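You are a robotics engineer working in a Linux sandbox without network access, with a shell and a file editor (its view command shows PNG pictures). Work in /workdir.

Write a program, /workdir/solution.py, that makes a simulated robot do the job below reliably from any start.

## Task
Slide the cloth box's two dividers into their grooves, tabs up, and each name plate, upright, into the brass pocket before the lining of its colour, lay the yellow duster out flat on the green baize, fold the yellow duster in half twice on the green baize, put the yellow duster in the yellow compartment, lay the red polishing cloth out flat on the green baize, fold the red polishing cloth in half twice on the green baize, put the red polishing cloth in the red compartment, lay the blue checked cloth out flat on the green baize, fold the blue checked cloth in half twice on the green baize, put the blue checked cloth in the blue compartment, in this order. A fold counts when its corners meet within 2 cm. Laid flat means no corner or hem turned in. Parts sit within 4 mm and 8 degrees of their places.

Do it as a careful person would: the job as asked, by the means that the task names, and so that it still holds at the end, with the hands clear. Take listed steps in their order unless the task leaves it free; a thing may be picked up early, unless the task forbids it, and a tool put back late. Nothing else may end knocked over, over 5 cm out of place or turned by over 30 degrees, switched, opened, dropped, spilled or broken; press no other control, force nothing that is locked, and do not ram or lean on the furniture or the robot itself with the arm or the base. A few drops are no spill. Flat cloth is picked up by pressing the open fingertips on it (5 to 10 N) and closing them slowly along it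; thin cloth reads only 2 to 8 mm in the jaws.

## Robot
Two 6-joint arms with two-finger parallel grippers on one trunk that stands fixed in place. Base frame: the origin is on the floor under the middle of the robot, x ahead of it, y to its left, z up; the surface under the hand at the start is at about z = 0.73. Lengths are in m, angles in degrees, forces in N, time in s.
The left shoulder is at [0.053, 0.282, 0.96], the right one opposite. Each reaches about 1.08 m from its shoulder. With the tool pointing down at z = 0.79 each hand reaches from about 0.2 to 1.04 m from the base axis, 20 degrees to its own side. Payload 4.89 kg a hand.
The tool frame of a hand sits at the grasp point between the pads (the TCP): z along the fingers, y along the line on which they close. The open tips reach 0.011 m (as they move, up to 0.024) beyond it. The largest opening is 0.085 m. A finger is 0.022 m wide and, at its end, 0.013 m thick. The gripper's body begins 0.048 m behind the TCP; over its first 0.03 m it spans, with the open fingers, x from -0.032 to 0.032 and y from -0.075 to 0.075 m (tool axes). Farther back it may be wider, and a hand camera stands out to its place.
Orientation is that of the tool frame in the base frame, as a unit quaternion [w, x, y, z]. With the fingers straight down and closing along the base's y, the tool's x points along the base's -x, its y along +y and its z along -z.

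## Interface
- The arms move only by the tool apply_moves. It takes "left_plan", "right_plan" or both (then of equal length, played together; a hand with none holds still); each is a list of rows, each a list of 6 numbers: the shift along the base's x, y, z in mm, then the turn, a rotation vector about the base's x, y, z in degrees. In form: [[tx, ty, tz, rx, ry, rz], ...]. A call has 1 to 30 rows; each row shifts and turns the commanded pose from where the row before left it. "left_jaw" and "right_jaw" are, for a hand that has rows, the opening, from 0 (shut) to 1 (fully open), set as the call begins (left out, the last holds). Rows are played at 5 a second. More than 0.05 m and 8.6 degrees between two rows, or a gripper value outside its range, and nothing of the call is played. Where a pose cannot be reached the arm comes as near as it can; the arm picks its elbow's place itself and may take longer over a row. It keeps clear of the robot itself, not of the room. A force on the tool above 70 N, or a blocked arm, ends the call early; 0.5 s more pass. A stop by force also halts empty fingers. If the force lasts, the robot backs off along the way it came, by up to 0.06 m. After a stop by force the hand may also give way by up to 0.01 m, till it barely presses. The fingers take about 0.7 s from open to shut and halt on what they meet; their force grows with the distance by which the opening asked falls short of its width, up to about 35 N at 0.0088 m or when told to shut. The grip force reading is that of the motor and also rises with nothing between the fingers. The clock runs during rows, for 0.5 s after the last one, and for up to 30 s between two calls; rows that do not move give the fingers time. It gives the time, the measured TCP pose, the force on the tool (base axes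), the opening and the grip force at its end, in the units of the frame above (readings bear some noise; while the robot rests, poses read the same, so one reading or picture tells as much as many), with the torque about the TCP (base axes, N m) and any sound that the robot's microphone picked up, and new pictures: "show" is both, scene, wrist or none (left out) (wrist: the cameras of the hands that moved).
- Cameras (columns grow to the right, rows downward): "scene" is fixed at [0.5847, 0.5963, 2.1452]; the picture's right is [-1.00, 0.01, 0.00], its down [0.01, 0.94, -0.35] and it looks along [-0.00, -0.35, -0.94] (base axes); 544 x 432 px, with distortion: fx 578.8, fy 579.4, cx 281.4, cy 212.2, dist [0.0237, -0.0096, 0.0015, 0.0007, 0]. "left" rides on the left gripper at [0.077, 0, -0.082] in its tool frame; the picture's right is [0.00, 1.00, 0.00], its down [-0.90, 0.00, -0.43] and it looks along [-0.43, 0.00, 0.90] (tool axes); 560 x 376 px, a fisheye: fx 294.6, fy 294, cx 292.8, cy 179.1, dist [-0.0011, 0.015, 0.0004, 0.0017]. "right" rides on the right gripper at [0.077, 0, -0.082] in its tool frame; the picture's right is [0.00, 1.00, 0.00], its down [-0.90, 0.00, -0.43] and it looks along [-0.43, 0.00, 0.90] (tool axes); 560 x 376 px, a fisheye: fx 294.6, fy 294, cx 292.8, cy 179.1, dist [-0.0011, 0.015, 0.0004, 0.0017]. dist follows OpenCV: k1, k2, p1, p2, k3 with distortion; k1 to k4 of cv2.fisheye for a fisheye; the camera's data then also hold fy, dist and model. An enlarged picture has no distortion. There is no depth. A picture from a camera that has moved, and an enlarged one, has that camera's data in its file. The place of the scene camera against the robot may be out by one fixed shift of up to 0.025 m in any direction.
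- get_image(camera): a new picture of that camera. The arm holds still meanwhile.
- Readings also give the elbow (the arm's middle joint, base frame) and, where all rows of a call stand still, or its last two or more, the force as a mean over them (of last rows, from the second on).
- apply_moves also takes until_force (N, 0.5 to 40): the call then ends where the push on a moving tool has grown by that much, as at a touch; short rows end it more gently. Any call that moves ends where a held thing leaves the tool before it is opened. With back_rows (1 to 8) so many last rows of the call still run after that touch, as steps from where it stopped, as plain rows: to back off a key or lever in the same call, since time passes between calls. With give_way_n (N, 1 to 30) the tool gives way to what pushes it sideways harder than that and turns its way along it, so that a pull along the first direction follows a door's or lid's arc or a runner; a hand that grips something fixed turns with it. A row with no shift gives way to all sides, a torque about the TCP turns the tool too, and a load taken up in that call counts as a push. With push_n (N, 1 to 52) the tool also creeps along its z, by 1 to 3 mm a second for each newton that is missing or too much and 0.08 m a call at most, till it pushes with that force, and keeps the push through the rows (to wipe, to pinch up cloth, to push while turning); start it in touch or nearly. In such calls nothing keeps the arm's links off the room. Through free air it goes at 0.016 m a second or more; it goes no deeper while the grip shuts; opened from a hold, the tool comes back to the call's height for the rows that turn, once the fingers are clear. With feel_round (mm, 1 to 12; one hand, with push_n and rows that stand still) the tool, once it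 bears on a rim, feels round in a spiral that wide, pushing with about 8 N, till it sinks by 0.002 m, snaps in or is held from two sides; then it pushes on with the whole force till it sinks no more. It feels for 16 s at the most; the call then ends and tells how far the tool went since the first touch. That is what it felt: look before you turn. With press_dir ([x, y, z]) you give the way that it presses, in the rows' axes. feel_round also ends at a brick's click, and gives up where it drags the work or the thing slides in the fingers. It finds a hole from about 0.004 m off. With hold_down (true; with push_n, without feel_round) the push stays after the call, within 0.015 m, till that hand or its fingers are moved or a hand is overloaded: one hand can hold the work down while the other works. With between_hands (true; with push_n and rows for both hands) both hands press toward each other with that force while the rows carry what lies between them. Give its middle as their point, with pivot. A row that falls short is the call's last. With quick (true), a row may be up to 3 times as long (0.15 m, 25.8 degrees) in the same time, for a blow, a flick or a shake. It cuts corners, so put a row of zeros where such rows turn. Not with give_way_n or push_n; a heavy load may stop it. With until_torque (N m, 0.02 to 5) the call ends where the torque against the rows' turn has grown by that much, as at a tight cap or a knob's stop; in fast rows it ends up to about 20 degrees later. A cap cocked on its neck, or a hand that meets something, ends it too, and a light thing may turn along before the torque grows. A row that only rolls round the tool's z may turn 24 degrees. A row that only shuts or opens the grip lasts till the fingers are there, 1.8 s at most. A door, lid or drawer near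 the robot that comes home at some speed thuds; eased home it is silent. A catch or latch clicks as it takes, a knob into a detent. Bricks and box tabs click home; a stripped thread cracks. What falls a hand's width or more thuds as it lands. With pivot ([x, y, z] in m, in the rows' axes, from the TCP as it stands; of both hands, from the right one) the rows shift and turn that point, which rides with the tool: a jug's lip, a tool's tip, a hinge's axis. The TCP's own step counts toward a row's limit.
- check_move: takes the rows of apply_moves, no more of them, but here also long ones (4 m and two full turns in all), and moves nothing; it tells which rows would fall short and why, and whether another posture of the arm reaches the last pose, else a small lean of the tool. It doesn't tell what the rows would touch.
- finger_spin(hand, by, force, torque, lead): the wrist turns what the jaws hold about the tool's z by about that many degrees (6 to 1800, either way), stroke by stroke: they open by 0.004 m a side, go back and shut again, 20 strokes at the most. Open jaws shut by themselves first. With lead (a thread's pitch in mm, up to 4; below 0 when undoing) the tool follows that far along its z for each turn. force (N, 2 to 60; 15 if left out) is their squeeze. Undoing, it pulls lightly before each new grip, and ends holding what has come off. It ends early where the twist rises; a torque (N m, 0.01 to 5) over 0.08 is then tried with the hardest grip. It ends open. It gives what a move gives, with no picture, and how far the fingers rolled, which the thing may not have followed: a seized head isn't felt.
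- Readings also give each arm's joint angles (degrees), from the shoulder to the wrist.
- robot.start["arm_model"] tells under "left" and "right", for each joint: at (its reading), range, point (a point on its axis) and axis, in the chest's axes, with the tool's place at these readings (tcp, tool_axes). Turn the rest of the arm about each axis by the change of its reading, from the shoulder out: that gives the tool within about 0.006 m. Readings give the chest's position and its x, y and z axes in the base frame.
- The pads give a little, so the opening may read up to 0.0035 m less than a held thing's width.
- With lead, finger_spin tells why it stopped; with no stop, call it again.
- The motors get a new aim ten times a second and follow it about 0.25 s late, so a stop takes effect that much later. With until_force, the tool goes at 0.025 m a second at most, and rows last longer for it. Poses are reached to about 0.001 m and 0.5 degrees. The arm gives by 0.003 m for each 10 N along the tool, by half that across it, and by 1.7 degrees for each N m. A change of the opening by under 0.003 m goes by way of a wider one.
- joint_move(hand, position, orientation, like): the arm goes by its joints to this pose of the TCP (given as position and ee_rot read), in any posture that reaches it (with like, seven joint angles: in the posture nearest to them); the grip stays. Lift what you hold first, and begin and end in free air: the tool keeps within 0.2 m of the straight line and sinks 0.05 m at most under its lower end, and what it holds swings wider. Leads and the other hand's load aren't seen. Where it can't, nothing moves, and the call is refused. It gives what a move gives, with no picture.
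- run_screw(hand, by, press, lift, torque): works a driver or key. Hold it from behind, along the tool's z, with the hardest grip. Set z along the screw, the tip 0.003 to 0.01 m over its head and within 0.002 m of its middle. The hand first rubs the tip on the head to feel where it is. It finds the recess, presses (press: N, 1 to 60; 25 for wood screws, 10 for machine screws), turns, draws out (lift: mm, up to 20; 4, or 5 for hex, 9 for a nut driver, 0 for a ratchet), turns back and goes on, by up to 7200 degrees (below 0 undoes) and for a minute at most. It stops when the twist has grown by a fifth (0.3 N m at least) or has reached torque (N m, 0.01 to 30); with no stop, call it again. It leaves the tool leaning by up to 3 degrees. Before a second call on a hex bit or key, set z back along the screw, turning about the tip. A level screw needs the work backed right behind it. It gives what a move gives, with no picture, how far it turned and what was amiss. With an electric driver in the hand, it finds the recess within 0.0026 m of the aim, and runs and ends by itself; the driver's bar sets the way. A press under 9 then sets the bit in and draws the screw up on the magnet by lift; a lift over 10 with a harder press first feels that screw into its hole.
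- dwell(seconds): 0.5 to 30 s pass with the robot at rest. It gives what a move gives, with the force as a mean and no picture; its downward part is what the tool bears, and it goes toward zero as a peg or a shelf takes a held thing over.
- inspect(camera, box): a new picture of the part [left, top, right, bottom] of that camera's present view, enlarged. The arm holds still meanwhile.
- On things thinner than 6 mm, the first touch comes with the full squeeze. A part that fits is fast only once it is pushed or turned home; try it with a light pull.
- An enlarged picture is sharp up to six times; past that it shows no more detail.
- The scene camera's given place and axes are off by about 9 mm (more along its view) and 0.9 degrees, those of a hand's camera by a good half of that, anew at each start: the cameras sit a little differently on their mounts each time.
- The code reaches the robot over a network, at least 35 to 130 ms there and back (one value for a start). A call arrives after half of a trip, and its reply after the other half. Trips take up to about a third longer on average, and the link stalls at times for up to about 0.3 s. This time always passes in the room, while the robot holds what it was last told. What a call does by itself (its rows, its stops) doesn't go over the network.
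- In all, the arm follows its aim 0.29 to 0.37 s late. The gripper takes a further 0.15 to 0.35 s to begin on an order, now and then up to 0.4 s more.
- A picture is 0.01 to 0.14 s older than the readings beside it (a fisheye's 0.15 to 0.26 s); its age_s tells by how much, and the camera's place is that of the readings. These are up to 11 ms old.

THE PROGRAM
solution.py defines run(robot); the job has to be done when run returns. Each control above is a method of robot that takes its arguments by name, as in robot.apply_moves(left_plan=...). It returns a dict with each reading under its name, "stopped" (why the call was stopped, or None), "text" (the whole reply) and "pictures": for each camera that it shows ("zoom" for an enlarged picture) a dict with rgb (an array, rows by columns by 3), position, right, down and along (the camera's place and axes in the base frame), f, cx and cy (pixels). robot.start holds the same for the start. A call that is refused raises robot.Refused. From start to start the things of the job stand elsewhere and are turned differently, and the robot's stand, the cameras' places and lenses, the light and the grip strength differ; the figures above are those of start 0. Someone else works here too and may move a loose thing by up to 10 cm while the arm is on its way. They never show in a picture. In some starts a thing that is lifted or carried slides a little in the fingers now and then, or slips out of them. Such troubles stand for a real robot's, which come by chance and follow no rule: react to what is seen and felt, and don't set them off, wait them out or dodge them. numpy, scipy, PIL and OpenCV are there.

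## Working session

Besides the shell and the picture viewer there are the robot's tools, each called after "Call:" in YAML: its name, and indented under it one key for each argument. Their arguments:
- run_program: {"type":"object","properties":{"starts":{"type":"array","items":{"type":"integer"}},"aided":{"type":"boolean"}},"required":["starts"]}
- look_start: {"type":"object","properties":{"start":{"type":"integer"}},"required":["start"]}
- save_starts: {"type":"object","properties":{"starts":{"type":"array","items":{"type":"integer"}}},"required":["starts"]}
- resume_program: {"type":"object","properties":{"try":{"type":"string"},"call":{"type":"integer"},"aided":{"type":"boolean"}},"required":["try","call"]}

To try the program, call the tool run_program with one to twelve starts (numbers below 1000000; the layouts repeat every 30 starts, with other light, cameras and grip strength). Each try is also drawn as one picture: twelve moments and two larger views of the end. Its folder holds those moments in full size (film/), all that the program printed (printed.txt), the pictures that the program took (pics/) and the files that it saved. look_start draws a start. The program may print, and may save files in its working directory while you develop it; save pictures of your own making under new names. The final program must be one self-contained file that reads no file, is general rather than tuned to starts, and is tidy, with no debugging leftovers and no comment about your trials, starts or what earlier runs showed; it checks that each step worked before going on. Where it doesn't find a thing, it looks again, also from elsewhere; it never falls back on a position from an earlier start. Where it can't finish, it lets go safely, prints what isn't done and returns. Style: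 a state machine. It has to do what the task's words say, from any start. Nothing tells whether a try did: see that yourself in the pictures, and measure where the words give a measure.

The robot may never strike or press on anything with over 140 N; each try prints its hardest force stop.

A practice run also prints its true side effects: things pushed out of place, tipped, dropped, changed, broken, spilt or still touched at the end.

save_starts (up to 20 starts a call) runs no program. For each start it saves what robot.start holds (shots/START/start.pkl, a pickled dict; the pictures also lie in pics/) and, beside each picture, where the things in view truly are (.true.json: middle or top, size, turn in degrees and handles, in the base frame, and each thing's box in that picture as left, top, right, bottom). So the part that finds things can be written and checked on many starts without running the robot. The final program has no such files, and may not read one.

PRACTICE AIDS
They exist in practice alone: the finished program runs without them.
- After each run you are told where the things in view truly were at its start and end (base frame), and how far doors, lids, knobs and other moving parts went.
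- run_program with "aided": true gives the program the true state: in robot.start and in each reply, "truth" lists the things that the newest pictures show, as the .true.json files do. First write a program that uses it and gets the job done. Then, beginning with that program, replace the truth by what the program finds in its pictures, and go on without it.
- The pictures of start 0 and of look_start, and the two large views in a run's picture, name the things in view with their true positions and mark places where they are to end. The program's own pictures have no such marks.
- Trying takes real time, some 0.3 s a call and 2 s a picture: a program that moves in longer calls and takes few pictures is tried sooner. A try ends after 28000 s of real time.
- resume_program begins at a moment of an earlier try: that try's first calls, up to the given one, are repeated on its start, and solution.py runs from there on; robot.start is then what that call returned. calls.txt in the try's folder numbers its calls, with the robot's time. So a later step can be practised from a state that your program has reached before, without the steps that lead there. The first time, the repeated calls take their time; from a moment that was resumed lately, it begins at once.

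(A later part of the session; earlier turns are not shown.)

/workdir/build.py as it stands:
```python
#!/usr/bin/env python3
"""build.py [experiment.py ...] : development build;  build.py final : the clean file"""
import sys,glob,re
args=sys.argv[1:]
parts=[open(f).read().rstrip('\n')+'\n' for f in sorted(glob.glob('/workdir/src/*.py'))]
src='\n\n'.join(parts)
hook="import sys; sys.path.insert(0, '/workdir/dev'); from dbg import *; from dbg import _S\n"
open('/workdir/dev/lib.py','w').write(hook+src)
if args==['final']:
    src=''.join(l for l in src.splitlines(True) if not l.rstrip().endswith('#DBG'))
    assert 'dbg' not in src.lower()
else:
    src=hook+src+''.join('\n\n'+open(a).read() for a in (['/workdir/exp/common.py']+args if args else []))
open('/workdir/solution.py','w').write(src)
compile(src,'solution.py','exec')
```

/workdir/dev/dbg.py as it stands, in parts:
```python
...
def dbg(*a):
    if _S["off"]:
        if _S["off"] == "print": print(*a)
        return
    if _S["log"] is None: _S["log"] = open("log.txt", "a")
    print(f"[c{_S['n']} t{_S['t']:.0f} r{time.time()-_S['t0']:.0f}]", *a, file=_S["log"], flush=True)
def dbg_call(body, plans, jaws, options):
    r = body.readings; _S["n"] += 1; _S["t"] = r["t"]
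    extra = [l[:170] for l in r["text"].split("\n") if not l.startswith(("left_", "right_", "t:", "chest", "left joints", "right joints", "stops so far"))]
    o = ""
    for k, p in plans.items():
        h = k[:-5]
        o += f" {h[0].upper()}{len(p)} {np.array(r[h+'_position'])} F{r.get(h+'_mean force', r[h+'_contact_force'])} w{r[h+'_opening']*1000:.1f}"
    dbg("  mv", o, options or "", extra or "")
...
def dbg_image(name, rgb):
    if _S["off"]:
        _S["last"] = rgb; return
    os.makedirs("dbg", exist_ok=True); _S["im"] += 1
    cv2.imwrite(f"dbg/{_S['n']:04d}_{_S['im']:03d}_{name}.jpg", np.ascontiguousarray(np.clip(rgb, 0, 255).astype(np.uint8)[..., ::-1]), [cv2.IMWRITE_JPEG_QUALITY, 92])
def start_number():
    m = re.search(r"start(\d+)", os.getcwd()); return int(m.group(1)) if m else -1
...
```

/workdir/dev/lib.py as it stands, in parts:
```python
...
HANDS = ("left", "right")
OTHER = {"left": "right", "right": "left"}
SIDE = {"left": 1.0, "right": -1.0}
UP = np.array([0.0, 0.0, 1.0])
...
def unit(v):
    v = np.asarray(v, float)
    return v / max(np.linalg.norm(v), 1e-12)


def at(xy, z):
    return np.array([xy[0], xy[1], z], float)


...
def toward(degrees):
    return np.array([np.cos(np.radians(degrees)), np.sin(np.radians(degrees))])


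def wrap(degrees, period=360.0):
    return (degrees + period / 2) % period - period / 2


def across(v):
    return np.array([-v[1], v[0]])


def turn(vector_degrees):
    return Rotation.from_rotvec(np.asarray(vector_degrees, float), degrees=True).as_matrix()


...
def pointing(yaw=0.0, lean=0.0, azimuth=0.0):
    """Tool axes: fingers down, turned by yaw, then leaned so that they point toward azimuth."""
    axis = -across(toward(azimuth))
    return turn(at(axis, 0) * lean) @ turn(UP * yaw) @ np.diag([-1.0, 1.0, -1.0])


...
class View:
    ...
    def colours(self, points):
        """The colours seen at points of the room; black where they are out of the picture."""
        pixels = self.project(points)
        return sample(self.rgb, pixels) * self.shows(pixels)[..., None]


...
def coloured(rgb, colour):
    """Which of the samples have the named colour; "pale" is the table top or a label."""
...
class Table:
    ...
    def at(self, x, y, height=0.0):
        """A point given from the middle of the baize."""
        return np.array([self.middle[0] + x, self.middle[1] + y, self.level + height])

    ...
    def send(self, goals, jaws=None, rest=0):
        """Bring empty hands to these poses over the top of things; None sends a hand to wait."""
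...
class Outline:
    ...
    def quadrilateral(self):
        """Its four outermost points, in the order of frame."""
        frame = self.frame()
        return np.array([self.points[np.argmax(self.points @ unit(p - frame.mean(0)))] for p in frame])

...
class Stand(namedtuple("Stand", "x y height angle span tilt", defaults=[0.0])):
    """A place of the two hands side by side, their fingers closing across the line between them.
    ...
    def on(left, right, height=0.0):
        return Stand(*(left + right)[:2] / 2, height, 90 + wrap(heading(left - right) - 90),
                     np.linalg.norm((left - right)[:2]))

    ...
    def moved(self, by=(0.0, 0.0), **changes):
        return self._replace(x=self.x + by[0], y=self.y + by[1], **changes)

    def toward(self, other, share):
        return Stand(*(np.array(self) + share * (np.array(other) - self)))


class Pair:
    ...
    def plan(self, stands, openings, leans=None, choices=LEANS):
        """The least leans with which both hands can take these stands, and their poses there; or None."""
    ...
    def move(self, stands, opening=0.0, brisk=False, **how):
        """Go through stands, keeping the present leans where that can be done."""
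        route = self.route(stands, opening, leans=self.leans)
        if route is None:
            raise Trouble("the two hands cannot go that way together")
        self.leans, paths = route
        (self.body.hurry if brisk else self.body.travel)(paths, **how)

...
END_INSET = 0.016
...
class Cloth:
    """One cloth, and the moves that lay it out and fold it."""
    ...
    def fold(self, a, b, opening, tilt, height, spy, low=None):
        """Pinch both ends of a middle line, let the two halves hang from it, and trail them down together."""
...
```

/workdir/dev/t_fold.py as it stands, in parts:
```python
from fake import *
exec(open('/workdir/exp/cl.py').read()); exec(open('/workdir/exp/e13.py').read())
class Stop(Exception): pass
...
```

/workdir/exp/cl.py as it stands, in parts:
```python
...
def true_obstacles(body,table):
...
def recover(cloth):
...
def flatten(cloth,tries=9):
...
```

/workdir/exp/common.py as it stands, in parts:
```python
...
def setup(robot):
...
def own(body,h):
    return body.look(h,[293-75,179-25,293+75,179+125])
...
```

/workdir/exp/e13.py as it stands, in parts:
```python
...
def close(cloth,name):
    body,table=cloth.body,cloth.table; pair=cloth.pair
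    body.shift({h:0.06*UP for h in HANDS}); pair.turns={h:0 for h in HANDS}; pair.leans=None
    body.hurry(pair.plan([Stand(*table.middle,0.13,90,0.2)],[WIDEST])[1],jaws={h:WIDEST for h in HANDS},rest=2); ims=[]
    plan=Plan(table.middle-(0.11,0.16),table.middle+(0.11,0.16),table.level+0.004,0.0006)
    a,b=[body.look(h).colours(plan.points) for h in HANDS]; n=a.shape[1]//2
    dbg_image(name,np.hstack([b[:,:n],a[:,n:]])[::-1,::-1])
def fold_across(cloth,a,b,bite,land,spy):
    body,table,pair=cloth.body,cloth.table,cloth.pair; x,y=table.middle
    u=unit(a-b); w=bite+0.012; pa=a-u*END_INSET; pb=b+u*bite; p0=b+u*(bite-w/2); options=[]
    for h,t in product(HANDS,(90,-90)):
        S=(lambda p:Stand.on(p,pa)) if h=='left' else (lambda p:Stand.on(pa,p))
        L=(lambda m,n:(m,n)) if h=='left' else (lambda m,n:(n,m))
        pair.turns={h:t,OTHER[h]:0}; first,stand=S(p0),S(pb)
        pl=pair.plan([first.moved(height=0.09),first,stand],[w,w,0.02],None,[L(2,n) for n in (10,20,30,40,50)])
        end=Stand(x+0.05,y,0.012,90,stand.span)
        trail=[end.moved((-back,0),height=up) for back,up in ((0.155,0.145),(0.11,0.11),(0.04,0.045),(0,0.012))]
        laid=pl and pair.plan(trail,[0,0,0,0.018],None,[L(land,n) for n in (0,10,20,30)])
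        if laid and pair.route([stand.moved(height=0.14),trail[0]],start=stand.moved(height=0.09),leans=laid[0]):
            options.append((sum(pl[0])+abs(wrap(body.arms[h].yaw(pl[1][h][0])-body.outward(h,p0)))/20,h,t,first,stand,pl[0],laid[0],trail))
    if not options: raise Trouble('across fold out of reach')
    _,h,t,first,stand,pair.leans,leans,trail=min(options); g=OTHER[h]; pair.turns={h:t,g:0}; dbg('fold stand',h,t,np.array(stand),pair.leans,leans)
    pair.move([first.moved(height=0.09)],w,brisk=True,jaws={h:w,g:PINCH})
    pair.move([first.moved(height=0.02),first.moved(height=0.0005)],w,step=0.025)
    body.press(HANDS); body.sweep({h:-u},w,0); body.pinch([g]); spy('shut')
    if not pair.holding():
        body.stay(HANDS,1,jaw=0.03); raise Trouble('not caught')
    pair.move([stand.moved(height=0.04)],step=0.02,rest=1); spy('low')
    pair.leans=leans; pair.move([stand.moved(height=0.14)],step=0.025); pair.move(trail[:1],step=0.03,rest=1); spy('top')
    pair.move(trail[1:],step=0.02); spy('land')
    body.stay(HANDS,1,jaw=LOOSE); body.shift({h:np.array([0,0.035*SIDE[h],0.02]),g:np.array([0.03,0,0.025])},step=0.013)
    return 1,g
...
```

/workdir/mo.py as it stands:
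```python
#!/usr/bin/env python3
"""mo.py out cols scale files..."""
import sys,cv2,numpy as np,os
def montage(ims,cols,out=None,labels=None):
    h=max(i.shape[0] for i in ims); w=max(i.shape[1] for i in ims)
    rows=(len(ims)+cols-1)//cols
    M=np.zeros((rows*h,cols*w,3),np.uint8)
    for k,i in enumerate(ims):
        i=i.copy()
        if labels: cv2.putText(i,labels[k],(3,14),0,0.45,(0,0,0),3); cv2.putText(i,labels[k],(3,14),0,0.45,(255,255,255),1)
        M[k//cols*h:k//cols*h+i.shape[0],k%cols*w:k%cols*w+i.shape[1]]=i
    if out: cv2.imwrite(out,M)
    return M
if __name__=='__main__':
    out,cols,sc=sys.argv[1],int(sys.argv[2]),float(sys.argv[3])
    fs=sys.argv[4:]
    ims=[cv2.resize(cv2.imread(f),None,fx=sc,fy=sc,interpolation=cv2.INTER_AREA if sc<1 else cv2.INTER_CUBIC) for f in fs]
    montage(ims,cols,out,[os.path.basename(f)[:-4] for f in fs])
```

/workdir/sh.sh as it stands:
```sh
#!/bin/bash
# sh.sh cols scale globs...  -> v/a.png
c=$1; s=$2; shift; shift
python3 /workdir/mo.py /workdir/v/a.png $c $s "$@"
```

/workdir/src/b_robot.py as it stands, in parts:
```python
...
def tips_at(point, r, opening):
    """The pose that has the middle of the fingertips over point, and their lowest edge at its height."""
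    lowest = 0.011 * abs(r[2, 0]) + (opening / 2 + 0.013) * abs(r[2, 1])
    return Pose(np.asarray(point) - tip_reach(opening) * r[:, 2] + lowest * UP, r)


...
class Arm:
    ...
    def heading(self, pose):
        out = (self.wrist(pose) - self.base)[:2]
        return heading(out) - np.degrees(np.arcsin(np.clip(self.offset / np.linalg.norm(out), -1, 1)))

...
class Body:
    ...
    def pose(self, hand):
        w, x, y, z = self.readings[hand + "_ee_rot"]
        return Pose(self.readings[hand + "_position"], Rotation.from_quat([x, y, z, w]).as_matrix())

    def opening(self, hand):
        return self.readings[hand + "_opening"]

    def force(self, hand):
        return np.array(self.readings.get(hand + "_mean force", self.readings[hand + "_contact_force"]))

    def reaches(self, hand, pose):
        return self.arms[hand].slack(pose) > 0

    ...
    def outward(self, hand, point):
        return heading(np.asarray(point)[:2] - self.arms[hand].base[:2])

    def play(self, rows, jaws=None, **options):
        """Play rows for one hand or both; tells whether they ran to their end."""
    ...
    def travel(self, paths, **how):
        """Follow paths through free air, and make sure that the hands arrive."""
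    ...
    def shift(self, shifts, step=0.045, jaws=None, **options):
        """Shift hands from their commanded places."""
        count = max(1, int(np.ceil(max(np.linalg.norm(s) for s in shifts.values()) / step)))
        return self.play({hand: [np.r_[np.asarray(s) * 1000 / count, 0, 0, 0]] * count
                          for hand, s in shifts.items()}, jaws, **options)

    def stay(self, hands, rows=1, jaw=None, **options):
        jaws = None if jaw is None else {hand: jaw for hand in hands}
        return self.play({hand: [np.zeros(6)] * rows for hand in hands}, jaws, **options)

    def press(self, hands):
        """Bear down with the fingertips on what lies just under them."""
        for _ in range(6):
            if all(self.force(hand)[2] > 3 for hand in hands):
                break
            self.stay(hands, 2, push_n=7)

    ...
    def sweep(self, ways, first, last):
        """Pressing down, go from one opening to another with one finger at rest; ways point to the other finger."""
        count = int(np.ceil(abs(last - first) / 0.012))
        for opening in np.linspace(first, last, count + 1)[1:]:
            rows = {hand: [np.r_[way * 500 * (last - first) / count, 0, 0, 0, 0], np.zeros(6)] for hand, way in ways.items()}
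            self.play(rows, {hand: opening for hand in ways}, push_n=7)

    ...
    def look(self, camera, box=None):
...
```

```bash
cd /workdir; ls runs | tail -14; ls runs/018_start0 runs/018_start0/dbg; cat exp/e12.py; cat dev/vz2.py
```

```text
017_start8
017_start9
018_start0
018_start1
018_start19
018_start2
018_start26
018_start3
018_start4
018_start5
018_start6
018_start7
018_start8
018_start9
runs/018_start0:
calls.txt
dbg
film
film.png
log.txt
pics
printed.txt
solution.py
views

runs/018_start0/dbg:
0004_001_heap.jpg
0018_002_yellow.jpg
0030_003_yellow.jpg
0043_004_yellow.jpg
0055_005_yellow.jpg
0062_006_a0low.jpg
0066_007_a0top.jpg
0069_008_a0land.jpg
0074_009_k1.jpg
0077_010_fold1.jpg
0083_011_b0low.jpg
0087_012_b0top.jpg
0090_013_b0land.jpg
0095_014_k2.jpg
0098_015_fold2.jpg
0104_016_pk_shut.jpg
0106_017_pk_hang.jpg
0113_018_box.jpg
0117_019_heap.jpg
0131_020_red.jpg
0143_021_red.jpg
0155_022_red.jpg
def carry(cloth,box,point,inward,twist,w):
    body,table=cloth.body,cloth.table
    comp=box*Pose([{'yellow':0,'red':-0.176,'blue':0.176}[cloth.colour],0,0]); way=comp.r[:2,1]; g=comp.p[:2]
    marks=[(-0.075,0.22),(-0.075,0.145),(-0.03,0.118),(0.025,0.055),(0.048,0.02)]
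    best=None
    for h in HANDS:
        for off in (90,-90):
            try:
                r=body.stance(h,at(point,table.level+0.02),heading(turn(UP*twist)[:2,:2]@inward)+off).r
                yaw=heading(turn(UP*twist)[:2,:2]@-way)+off
                r2=body.stance(h,at(g+way*0.06,table.level+0.04),yaw).r
                path=[tips_at(at(g+way*a,table.level+z),r2,0) for a,z in marks]
                path=[p if body.reaches(h,p) else body.stance(h,p.p,yaw) for p in path]
            except Trouble: continue
            cost=3*np.linalg.norm(swing_and_twist(r)[0])+np.linalg.norm(swing_and_twist(r2)[0])+abs(body.arms[h].yaw(path[0])-body.arms[h].yaw(Pose(at(point,0.75),r)))/20+abs(wrap(yaw-body.outward(h,g)))/30
            if best is None or cost<best[0]: best=(cost,h,r,path)
    _,h,r,path=best; dbg('carry',h,swing_and_twist(r),swing_and_twist(path[-1].r),body.room(path[-1],0.018))
    table.send({OTHER[h]:None}); table.send({h:tips_at(at(point,table.level+0.1),r,w)},jaws={h:w})
    body.travel({h:[tips_at(at(point,table.level+z),r,w) for z in (0.025,0.003)]},step=0.025); body.pinch([h])
    dbg_image('pk_shut',cv2.resize(own(body,h).rgb,(300,300),interpolation=cv2.INTER_AREA))
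    body.travel({h:[tips_at(at(point+inward*a,table.level+z),r,0) for a,z in ((0.02,0.05),(0.07,0.13),(0.08,0.22))]},step=0.03); dbg('carry grip',body.opening(h))
    try: dbg_image('pk_hang',cv2.resize(zoom_at(body,OTHER[h],body.pose(h).p-0.09*UP,0.11).rgb,(420,300),interpolation=cv2.INTER_AREA))
    except Exception as e: dbg('nozoom',e)
    body.travel({h:path[:1]},step=0.035,rest=1); body.travel({h:path[1:]},step=0.02)
    body.stay([h],1,jaw=0.018); body.shift({h:at(way*0.008,0.02)},step=0.012); body.shift({h:0.08*UP})
    table.send({h:body.viewpoint(h,comp.p,0.22,0,12)},jaws={h:WIDEST},rest=2)
    v=body.look(h); dbg('carried',truth_of(cloth.colour)); plan_image(v,table,'box',(),(0.12,0.12),comp.p)
def close(cloth,name):
    body,table=cloth.body,cloth.table; pair=cloth.pair
    pair.move([Stand(*table.middle,0.13,90,0.2)],WIDEST,jaws={h:WIDEST for h in HANDS},rest=2); ims=[]
    plan=Plan(table.middle-(0.11,0.16),table.middle+(0.11,0.16),table.level+0.004,0.0006)
    a,b=[body.look(h).colours(plan.points) for h in HANDS]; n=a.shape[1]//2
    dbg_image(name,np.hstack([b[:,:n],a[:,n:]])[::-1,::-1])
def run(robot):
    body,table=setup(robot); box,T=true_obstacles(body,table); S=start_number(); I=[0,1,2,3,4,5,6,7,8,9,19,26].index(S)
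    for k,colour in enumerate((('yellow','red'),('red','blue'),('blue','yellow'))[I%3]):
      try:
        cloth=Cloth(colour,body,table); cloth.rng=np.random.default_rng(S*3+k+100)
        q=flatten(cloth).quadrilateral()
        tilt=(0,30)[(I//3+k)%2]; w=(0.03,0.044)[I//6]; V=(I+2*k+I//3)%3; dbg('VARIANT',colour,tilt,w,V)
        s1,_=cloth.fold(q[[0,1]].mean(0),q[[2,3]].mean(0),w,tilt,0.008 if tilt==0 else 0.003,lambda n:own2(body,f'a{tilt}{n}'))
        close(cloth,'k1'); o=cloth.look(); q,_,_=state(o,colour,'fold1'); dbg_outline('fold1',o,[],f'{S} t{tilt} w{w} s{s1}')
        far,near=q[[1,2]].mean(0),q[[0,3]].mean(0)
        s2,hs=cloth.fold(*((far,near) if s1>0 else (near,far)),w,tilt,0.011 if tilt==0 else 0.005,lambda n:own2(body,f'b{tilt}{n}'))
        close(cloth,'k2'); o=cloth.look(); q,_,_=state(o,colour,'fold2'); dbg_outline('fold2',o,[],f'{S} t{tilt} w{w} s{s2} {hs}')
        sp=q[[1,2]] if s2>0 else q[[0,3]]; centre,end=(sp[0],sp[1]) if hs=='right' else (sp[1],sp[0])
        inward=across(unit(end-centre)); inward*=np.sign(inward@(o.middle-centre)); along=unit(end-centre)
        point=centre+along*(0.0675,0.045,0.02)[V]+inward*0.008
        carry(cloth,box,point,inward,0,0.044)
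      except Trouble as e:
        dbg('FAILED',e); recover(cloth)
        if k==0: clear_away(cloth)
"""vz2.py cols size files: both zooms of own2 pictures, wider crop"""
import sys,cv2,glob,os
sys.path[:0]=['/workdir/dev','/workdir']
from dbg import load_view
from mo import montage
ims=[];lab=[]
for f in sys.argv[3:]:
    d=f.split('/dbg/')[0]; n=int(os.path.basename(f)[:4])
    for k in (n-1,n):
        im=load_view(f'{d}/views/{k:04d}.pkl')[1]['rgb'][...,::-1]; h,w=im.shape[:2]
        im=im[:int(h*0.95),int(w*0.12):int(w*0.88)]; s=float(sys.argv[2])
        ims.append(cv2.resize(im,(int(s),int(s)),interpolation=cv2.INTER_AREA)); lab.append(d[-2:]+' '+os.path.basename(f)[:4]+os.path.basename(f)[9:-4])
montage(ims,int(sys.argv[1]),'/workdir/v/a.png',lab)
```

```bash
cd /workdir; ls runs/018*/dbg/*k1.jpg | wc -l; ./sh.sh 3 1 $(ls runs/018*/dbg/*k1.jpg | head -12)
```

```text
15
```

View /workdir/v/a.png

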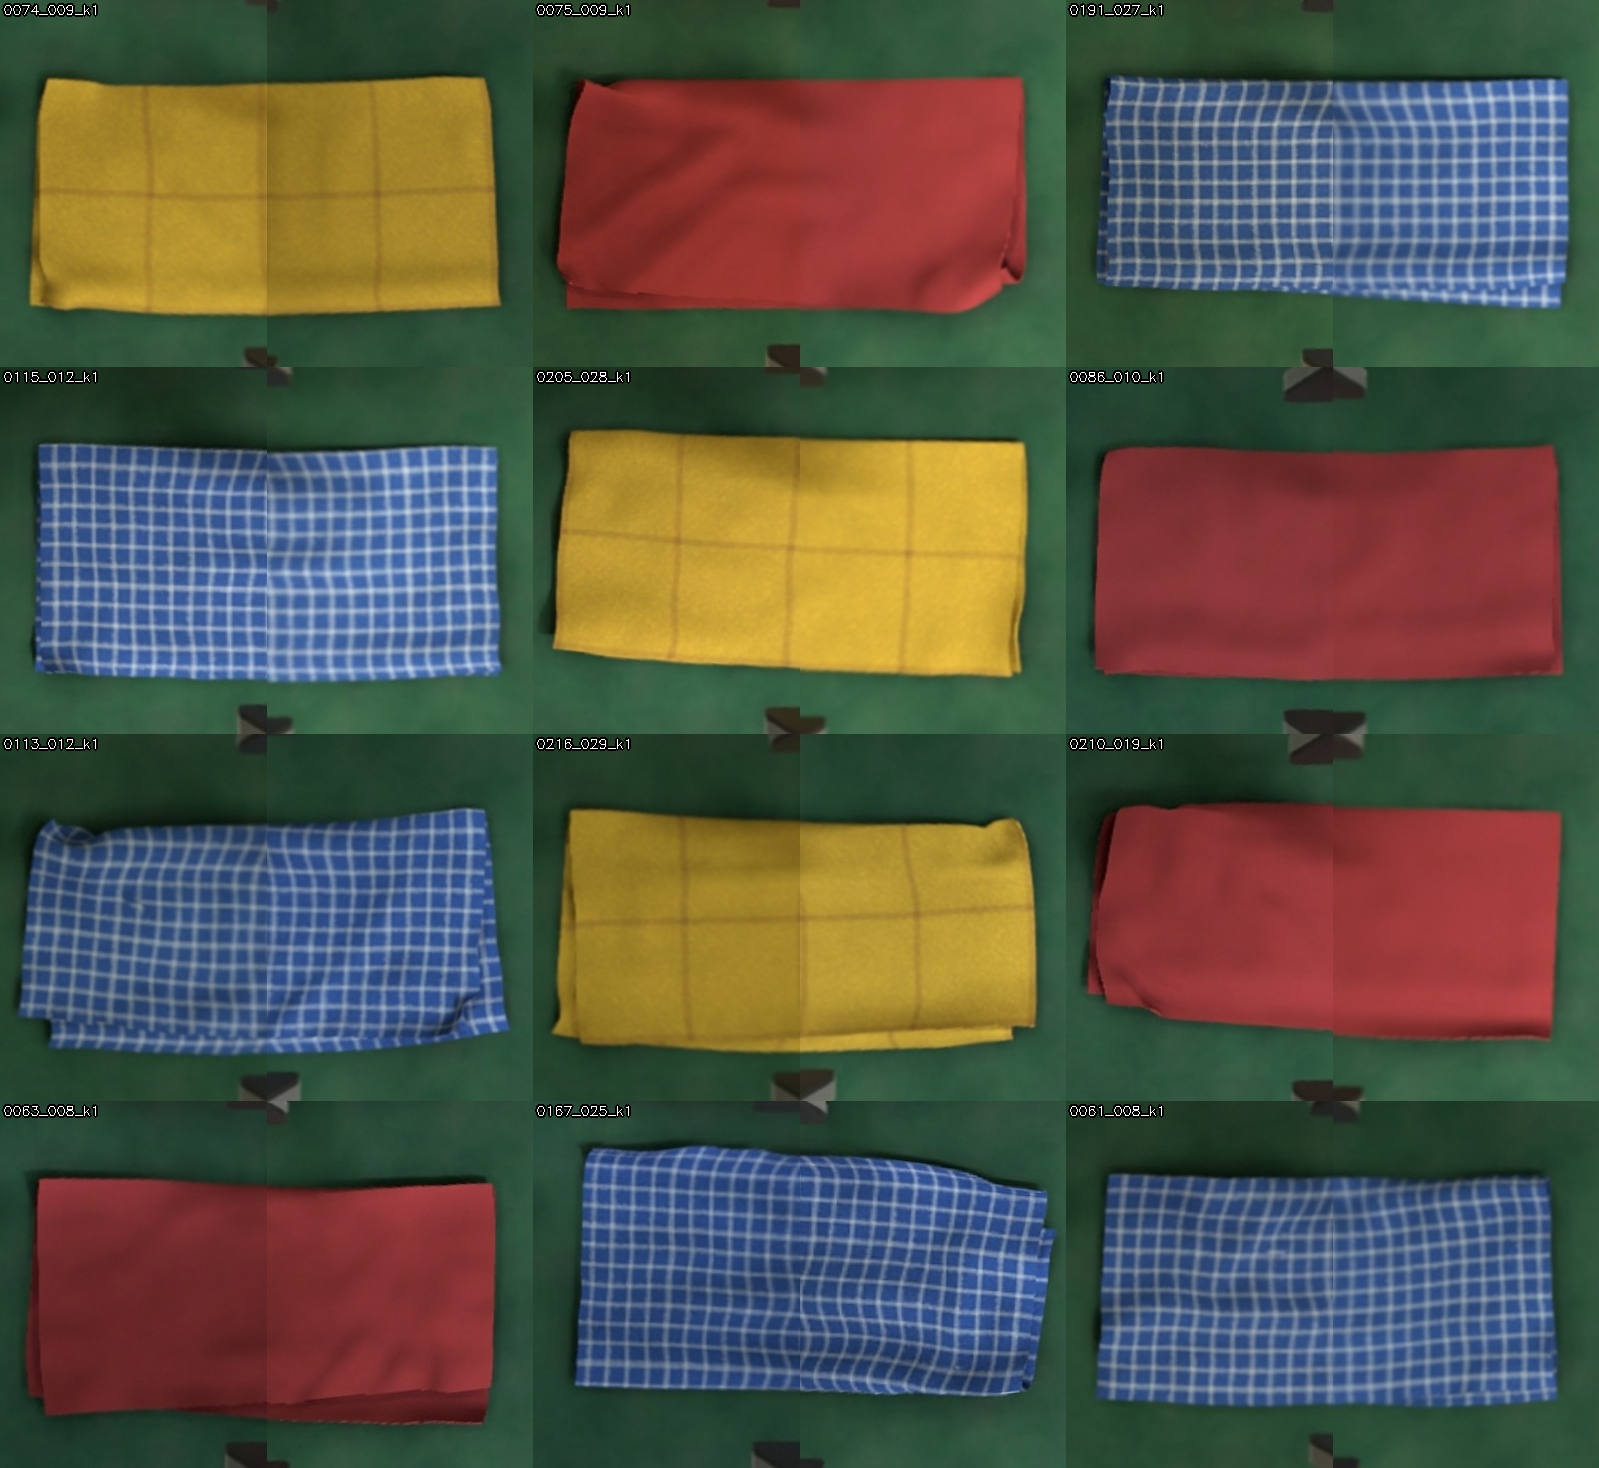

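```bash
cd /workdir; python3 - <<'E'
s=open('dev/dbg.py').read()
s=s.replace("""w{r[h+'_opening']*1000:.1f}\"""","""T{r[h+'_wrist_torque']} w{r[h+'_opening']*1000:.1f}\"""")
open('dev/dbg.py','w').write(s)
E
grep -n "wrist_torque" dev/dbg.py | head; grep -m3 -n "push_n" runs/018_start0/log.txt; sed -n 55,66p runs/018_start0/calls.txt | cut -c1-300
cat > exp/e14.py <<'E'
def hems(cloth,stand):
    """distance of the front and rear hem from each hand, seen by its own camera"""
    out={}
    for h in HANDS:
        v=cloth.body.look(h); s=np.arange(0.06,0.16,0.0005); d=[]
        for sg in (1,-1):
            e=[]
            for k in (0.0,0.008,0.016):
                P=stand.point(h)-SIDE[h]*toward(stand.angle)*k+sg*s[:,None]*stand.front
                g=coloured(v.colours(np.column_stack([P,np.full(len(s),cloth.table.level+0.002)])),'green')
                g=np.convolve(g,np.ones(8),'valid')>=7.5
                e.append(s[np.argmax(g)] if g.any() else np.nan)
            d.append(np.median(e))
        out[h]=np.array(d)*1000
    return out
def balance(body,hands):
    for k in range(3):
        rows={}
        for h in hands:
            x=body.pose(h).r[:,0]; t=np.array(body.readings[h+'_wrist_torque'])@x
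            rows[h]=[np.r_[0,0,0,x*t*2.5],np.zeros(6)]
        if max(np.linalg.norm(r[0]) for r in rows.values())<0.1: break
        body.play(rows,push_n=7)
def twist(body): return [round(float(np.array(body.readings[h+'_wrist_torque'])@body.pose(h).r[:,0]),2) for h in HANDS]
def pinch_test(cloth,V):
    body,pair=cloth.body,cloth.pair; o=cloth.look(); q=o.quadrilateral(); a,b=q[[2,3]].mean(0),q[[0,1]].mean(0)
    stand=Stand.on(a+END_INSET*unit(b-a),b+END_INSET*unit(a-b)); w=0.05
    pair.leans=pair.plan([stand,stand],[w,0])[0]
    pair.move([stand.moved(height=0.09)],w,brisk=True,jaws={h:w for h in HANDS}); pair.move([stand.moved(height=0.02),stand.moved(height=0.0005)],w,step=0.025)
    body.press(HANDS); F=7
    if V=='hard': F=16; body.stay(HANDS,4,push_n=F)
    if V=='soft': F=4; body.stay(HANDS,3,push_n=F)
    t0=twist(body)
    if V=='bal': balance(body,HANDS)
    t1=twist(body); f=[round(body.force(h)[2],1) for h in HANDS]; h0=hems(cloth,stand)
    if V=='step':
        for x in (0.04,0.03,0.02,0.01): body.stay(HANDS,1,jaw=x,push_n=7)
    body.stay(HANDS,2,jaw=0,push_n=F); h1=hems(cloth,stand)
    dbg('PINCH',V,cloth.colour,pair.leans,'tw',t0,t1,'F',f,'drag',[h0[h]-h1[h] for h in HANDS],'left',[h1[h] for h in HANDS],'w',[round(body.opening(h)*1000,1) for h in HANDS])
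    body.stay(HANDS,2,jaw=0.03,push_n=7); body.press(HANDS); body.stay(HANDS,2,jaw=0.056,push_n=7); body.shift({h:0.05*UP for h in HANDS})
def layer_test(cloth,place,V):
    body,table=cloth.body,cloth.table; o=cloth.look(); q=o.quadrilateral(); mid=q.mean(0)
    u=unit(q[[1,2]].mean(0)-q[[0,3]].mean(0))*cloth.sense; v=across(u)
    inward,off={'h-':(u,-0.085),'h+':(u,0.085),'h0':(u,0),'e-':(v,0),'e+':(-v,0)}[place]
    base=mid+v*off; on=o.points[np.abs((o.points-base)@across(inward))<0.012]; d=(on-base)@inward; edge=base+inward*np.median(d[d<0])
    kind,w,bite,tilt,F=V
    for h in (HANDS if edge[1]>0 else HANDS[::-1]):
        if kind in ('sweep','sym'):
            point=edge+inward*(bite-w/2); yaws=sorted((heading(inward)+90,heading(inward)-90),key=lambda a:abs(wrap(a-body.outward(h,point))))
            r=turn(at(-across(inward),0)*tilt)@pointing(yaws[0])
        else:
            point=edge+inward*bite; r=pointing(heading(inward),tilt,heading(inward))
        if body.reaches(h,tips_at(at(point,table.level),r,w)) and body.reaches(h,tips_at(at(point,table.level+0.12),r,w)): break
    else: return dbg('no reach',place)
    table.send({OTHER[h]:None}); table.send({h:tips_at(at(point,table.level+0.1),r,w)},jaws={h:w})
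    body.travel({h:[tips_at(at(point,table.level+z),r,w) for z in (0.025,0.0015)]},step=0.025); body.press([h])
    if F>7: body.stay([h],5,push_n=F)
    ims=[own(body,h).rgb]; t=twist(body)
    if kind=='sweep': body.sweep({h:-inward},w,0)
    else: body.stay([h],2,jaw=0,push_n=F)
    body.shift({h:0.04*UP},step=0.02); body.stay([h],1)
    ims.append(body.look(h,[293-90,179-15,293+90,179+165]).rgb); dbg('LAYER',place,V,h,'tw',t,'w',body.opening(h))
    dbg_image(f'L{kind}{w*1000:.0f}_{bite*1000:.0f}_{tilt}_{F}_{place}',np.hstack([cv2.resize(i,(300,300),interpolation=cv2.INTER_AREA) for i in ims]))
    body.shift({h:at(-inward*(0.022 if kind in ('sweep','sym') else 0.003),-0.03)},step=0.02); body.stay([h],1,jaw=0.03); body.shift({h:0.08*UP})
def run(robot):
    body,table=setup(robot); box,T=true_obstacles(body,table); S=start_number(); I=[0,1,2,3,4,5,6,7,8,9,19,26].index(S)
    colour=('yellow','red','blue')[I%3]
    cloth=Cloth(colour,body,table); cloth.rng=np.random.default_rng(S*3+200)
    flatten(cloth,12)
    Vs=['std','hard','bal','step','soft']
    for k in range(4):
        try: pinch_test(cloth,Vs[(I+k)%5])
        except Trouble as e: dbg('FAILED',e); recover(cloth)
    q=cloth.look().quadrilateral()
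    cloth.sense,_=cloth.fold(q[[0,1]].mean(0),q[[2,3]].mean(0),0.05,0,0.008,lambda n:None)
    close(cloth,'k1')
    Ls=[('sweep',0.044,0.032,2,7),('sweep',0.044,0.032,6,7),('sym',0.07,0.06,3,7),('sym',0.05,0.04,6,7),('along',0.05,0.012,0,25),('along',0.05,0.0105,30,7)]
    for k,place in enumerate(('h0','e-','e+','h-','h+')):
        try: layer_test(cloth,place,Ls[(I//2+k)%6])
        except Trouble as e: dbg('FAILED',e); recover(cloth)
E
python3 - <<'E'
s=open('/workdir/exp/e13.py').read()
i=s.index('def close('); j=s.index('def fold_across')
open('/workdir/exp/cl.py','a').write(s[i:j])
E
python3 build.py exp/cl.py exp/e14.py
```

```text
17:        o += f" {h[0].upper()}{len(p)} {np.array(r[h+'_position'])} F{r.get(h+'_mean force', r[h+'_contact_force'])} T{r[h+'_wrist_torque']} w{r[h+'_opening']*1000:.1f}"
9:[c9 t11 r17]   mv  L2 [0.6028 0.2712 0.7556] F[0.22, -0.26, 3.71] w43.9 {'push_n': 7} 
10:[c10 t17 r33]   mv  L2 [0.6023 0.2718 0.7585] F[-0.06, 0.27, 7.76] w6.7 {'push_n': 7} 
23:[c21 t38 r73]   mv  L2 [0.5531 0.1523 0.7558] F[-0.5, -1.34, 7.75] w2.5 R2 [0.6769 0.1145 0.7576] F[-0.09, 0.22, 6.79] w1.7 {'push_n': 7} 
55 95.0 s get_image
56 97.7 s apply_moves
57 99.3 s apply_moves
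58 100.4 s apply_moves
59 106.4 s apply_moves
60 108.5 s apply_moves
61 108.5 s inspect
62 108.7 s inspect
63 110.3 s apply_moves
64 112.1 s apply_moves
65 112.1 s inspect
66 112.2 s inspect
```

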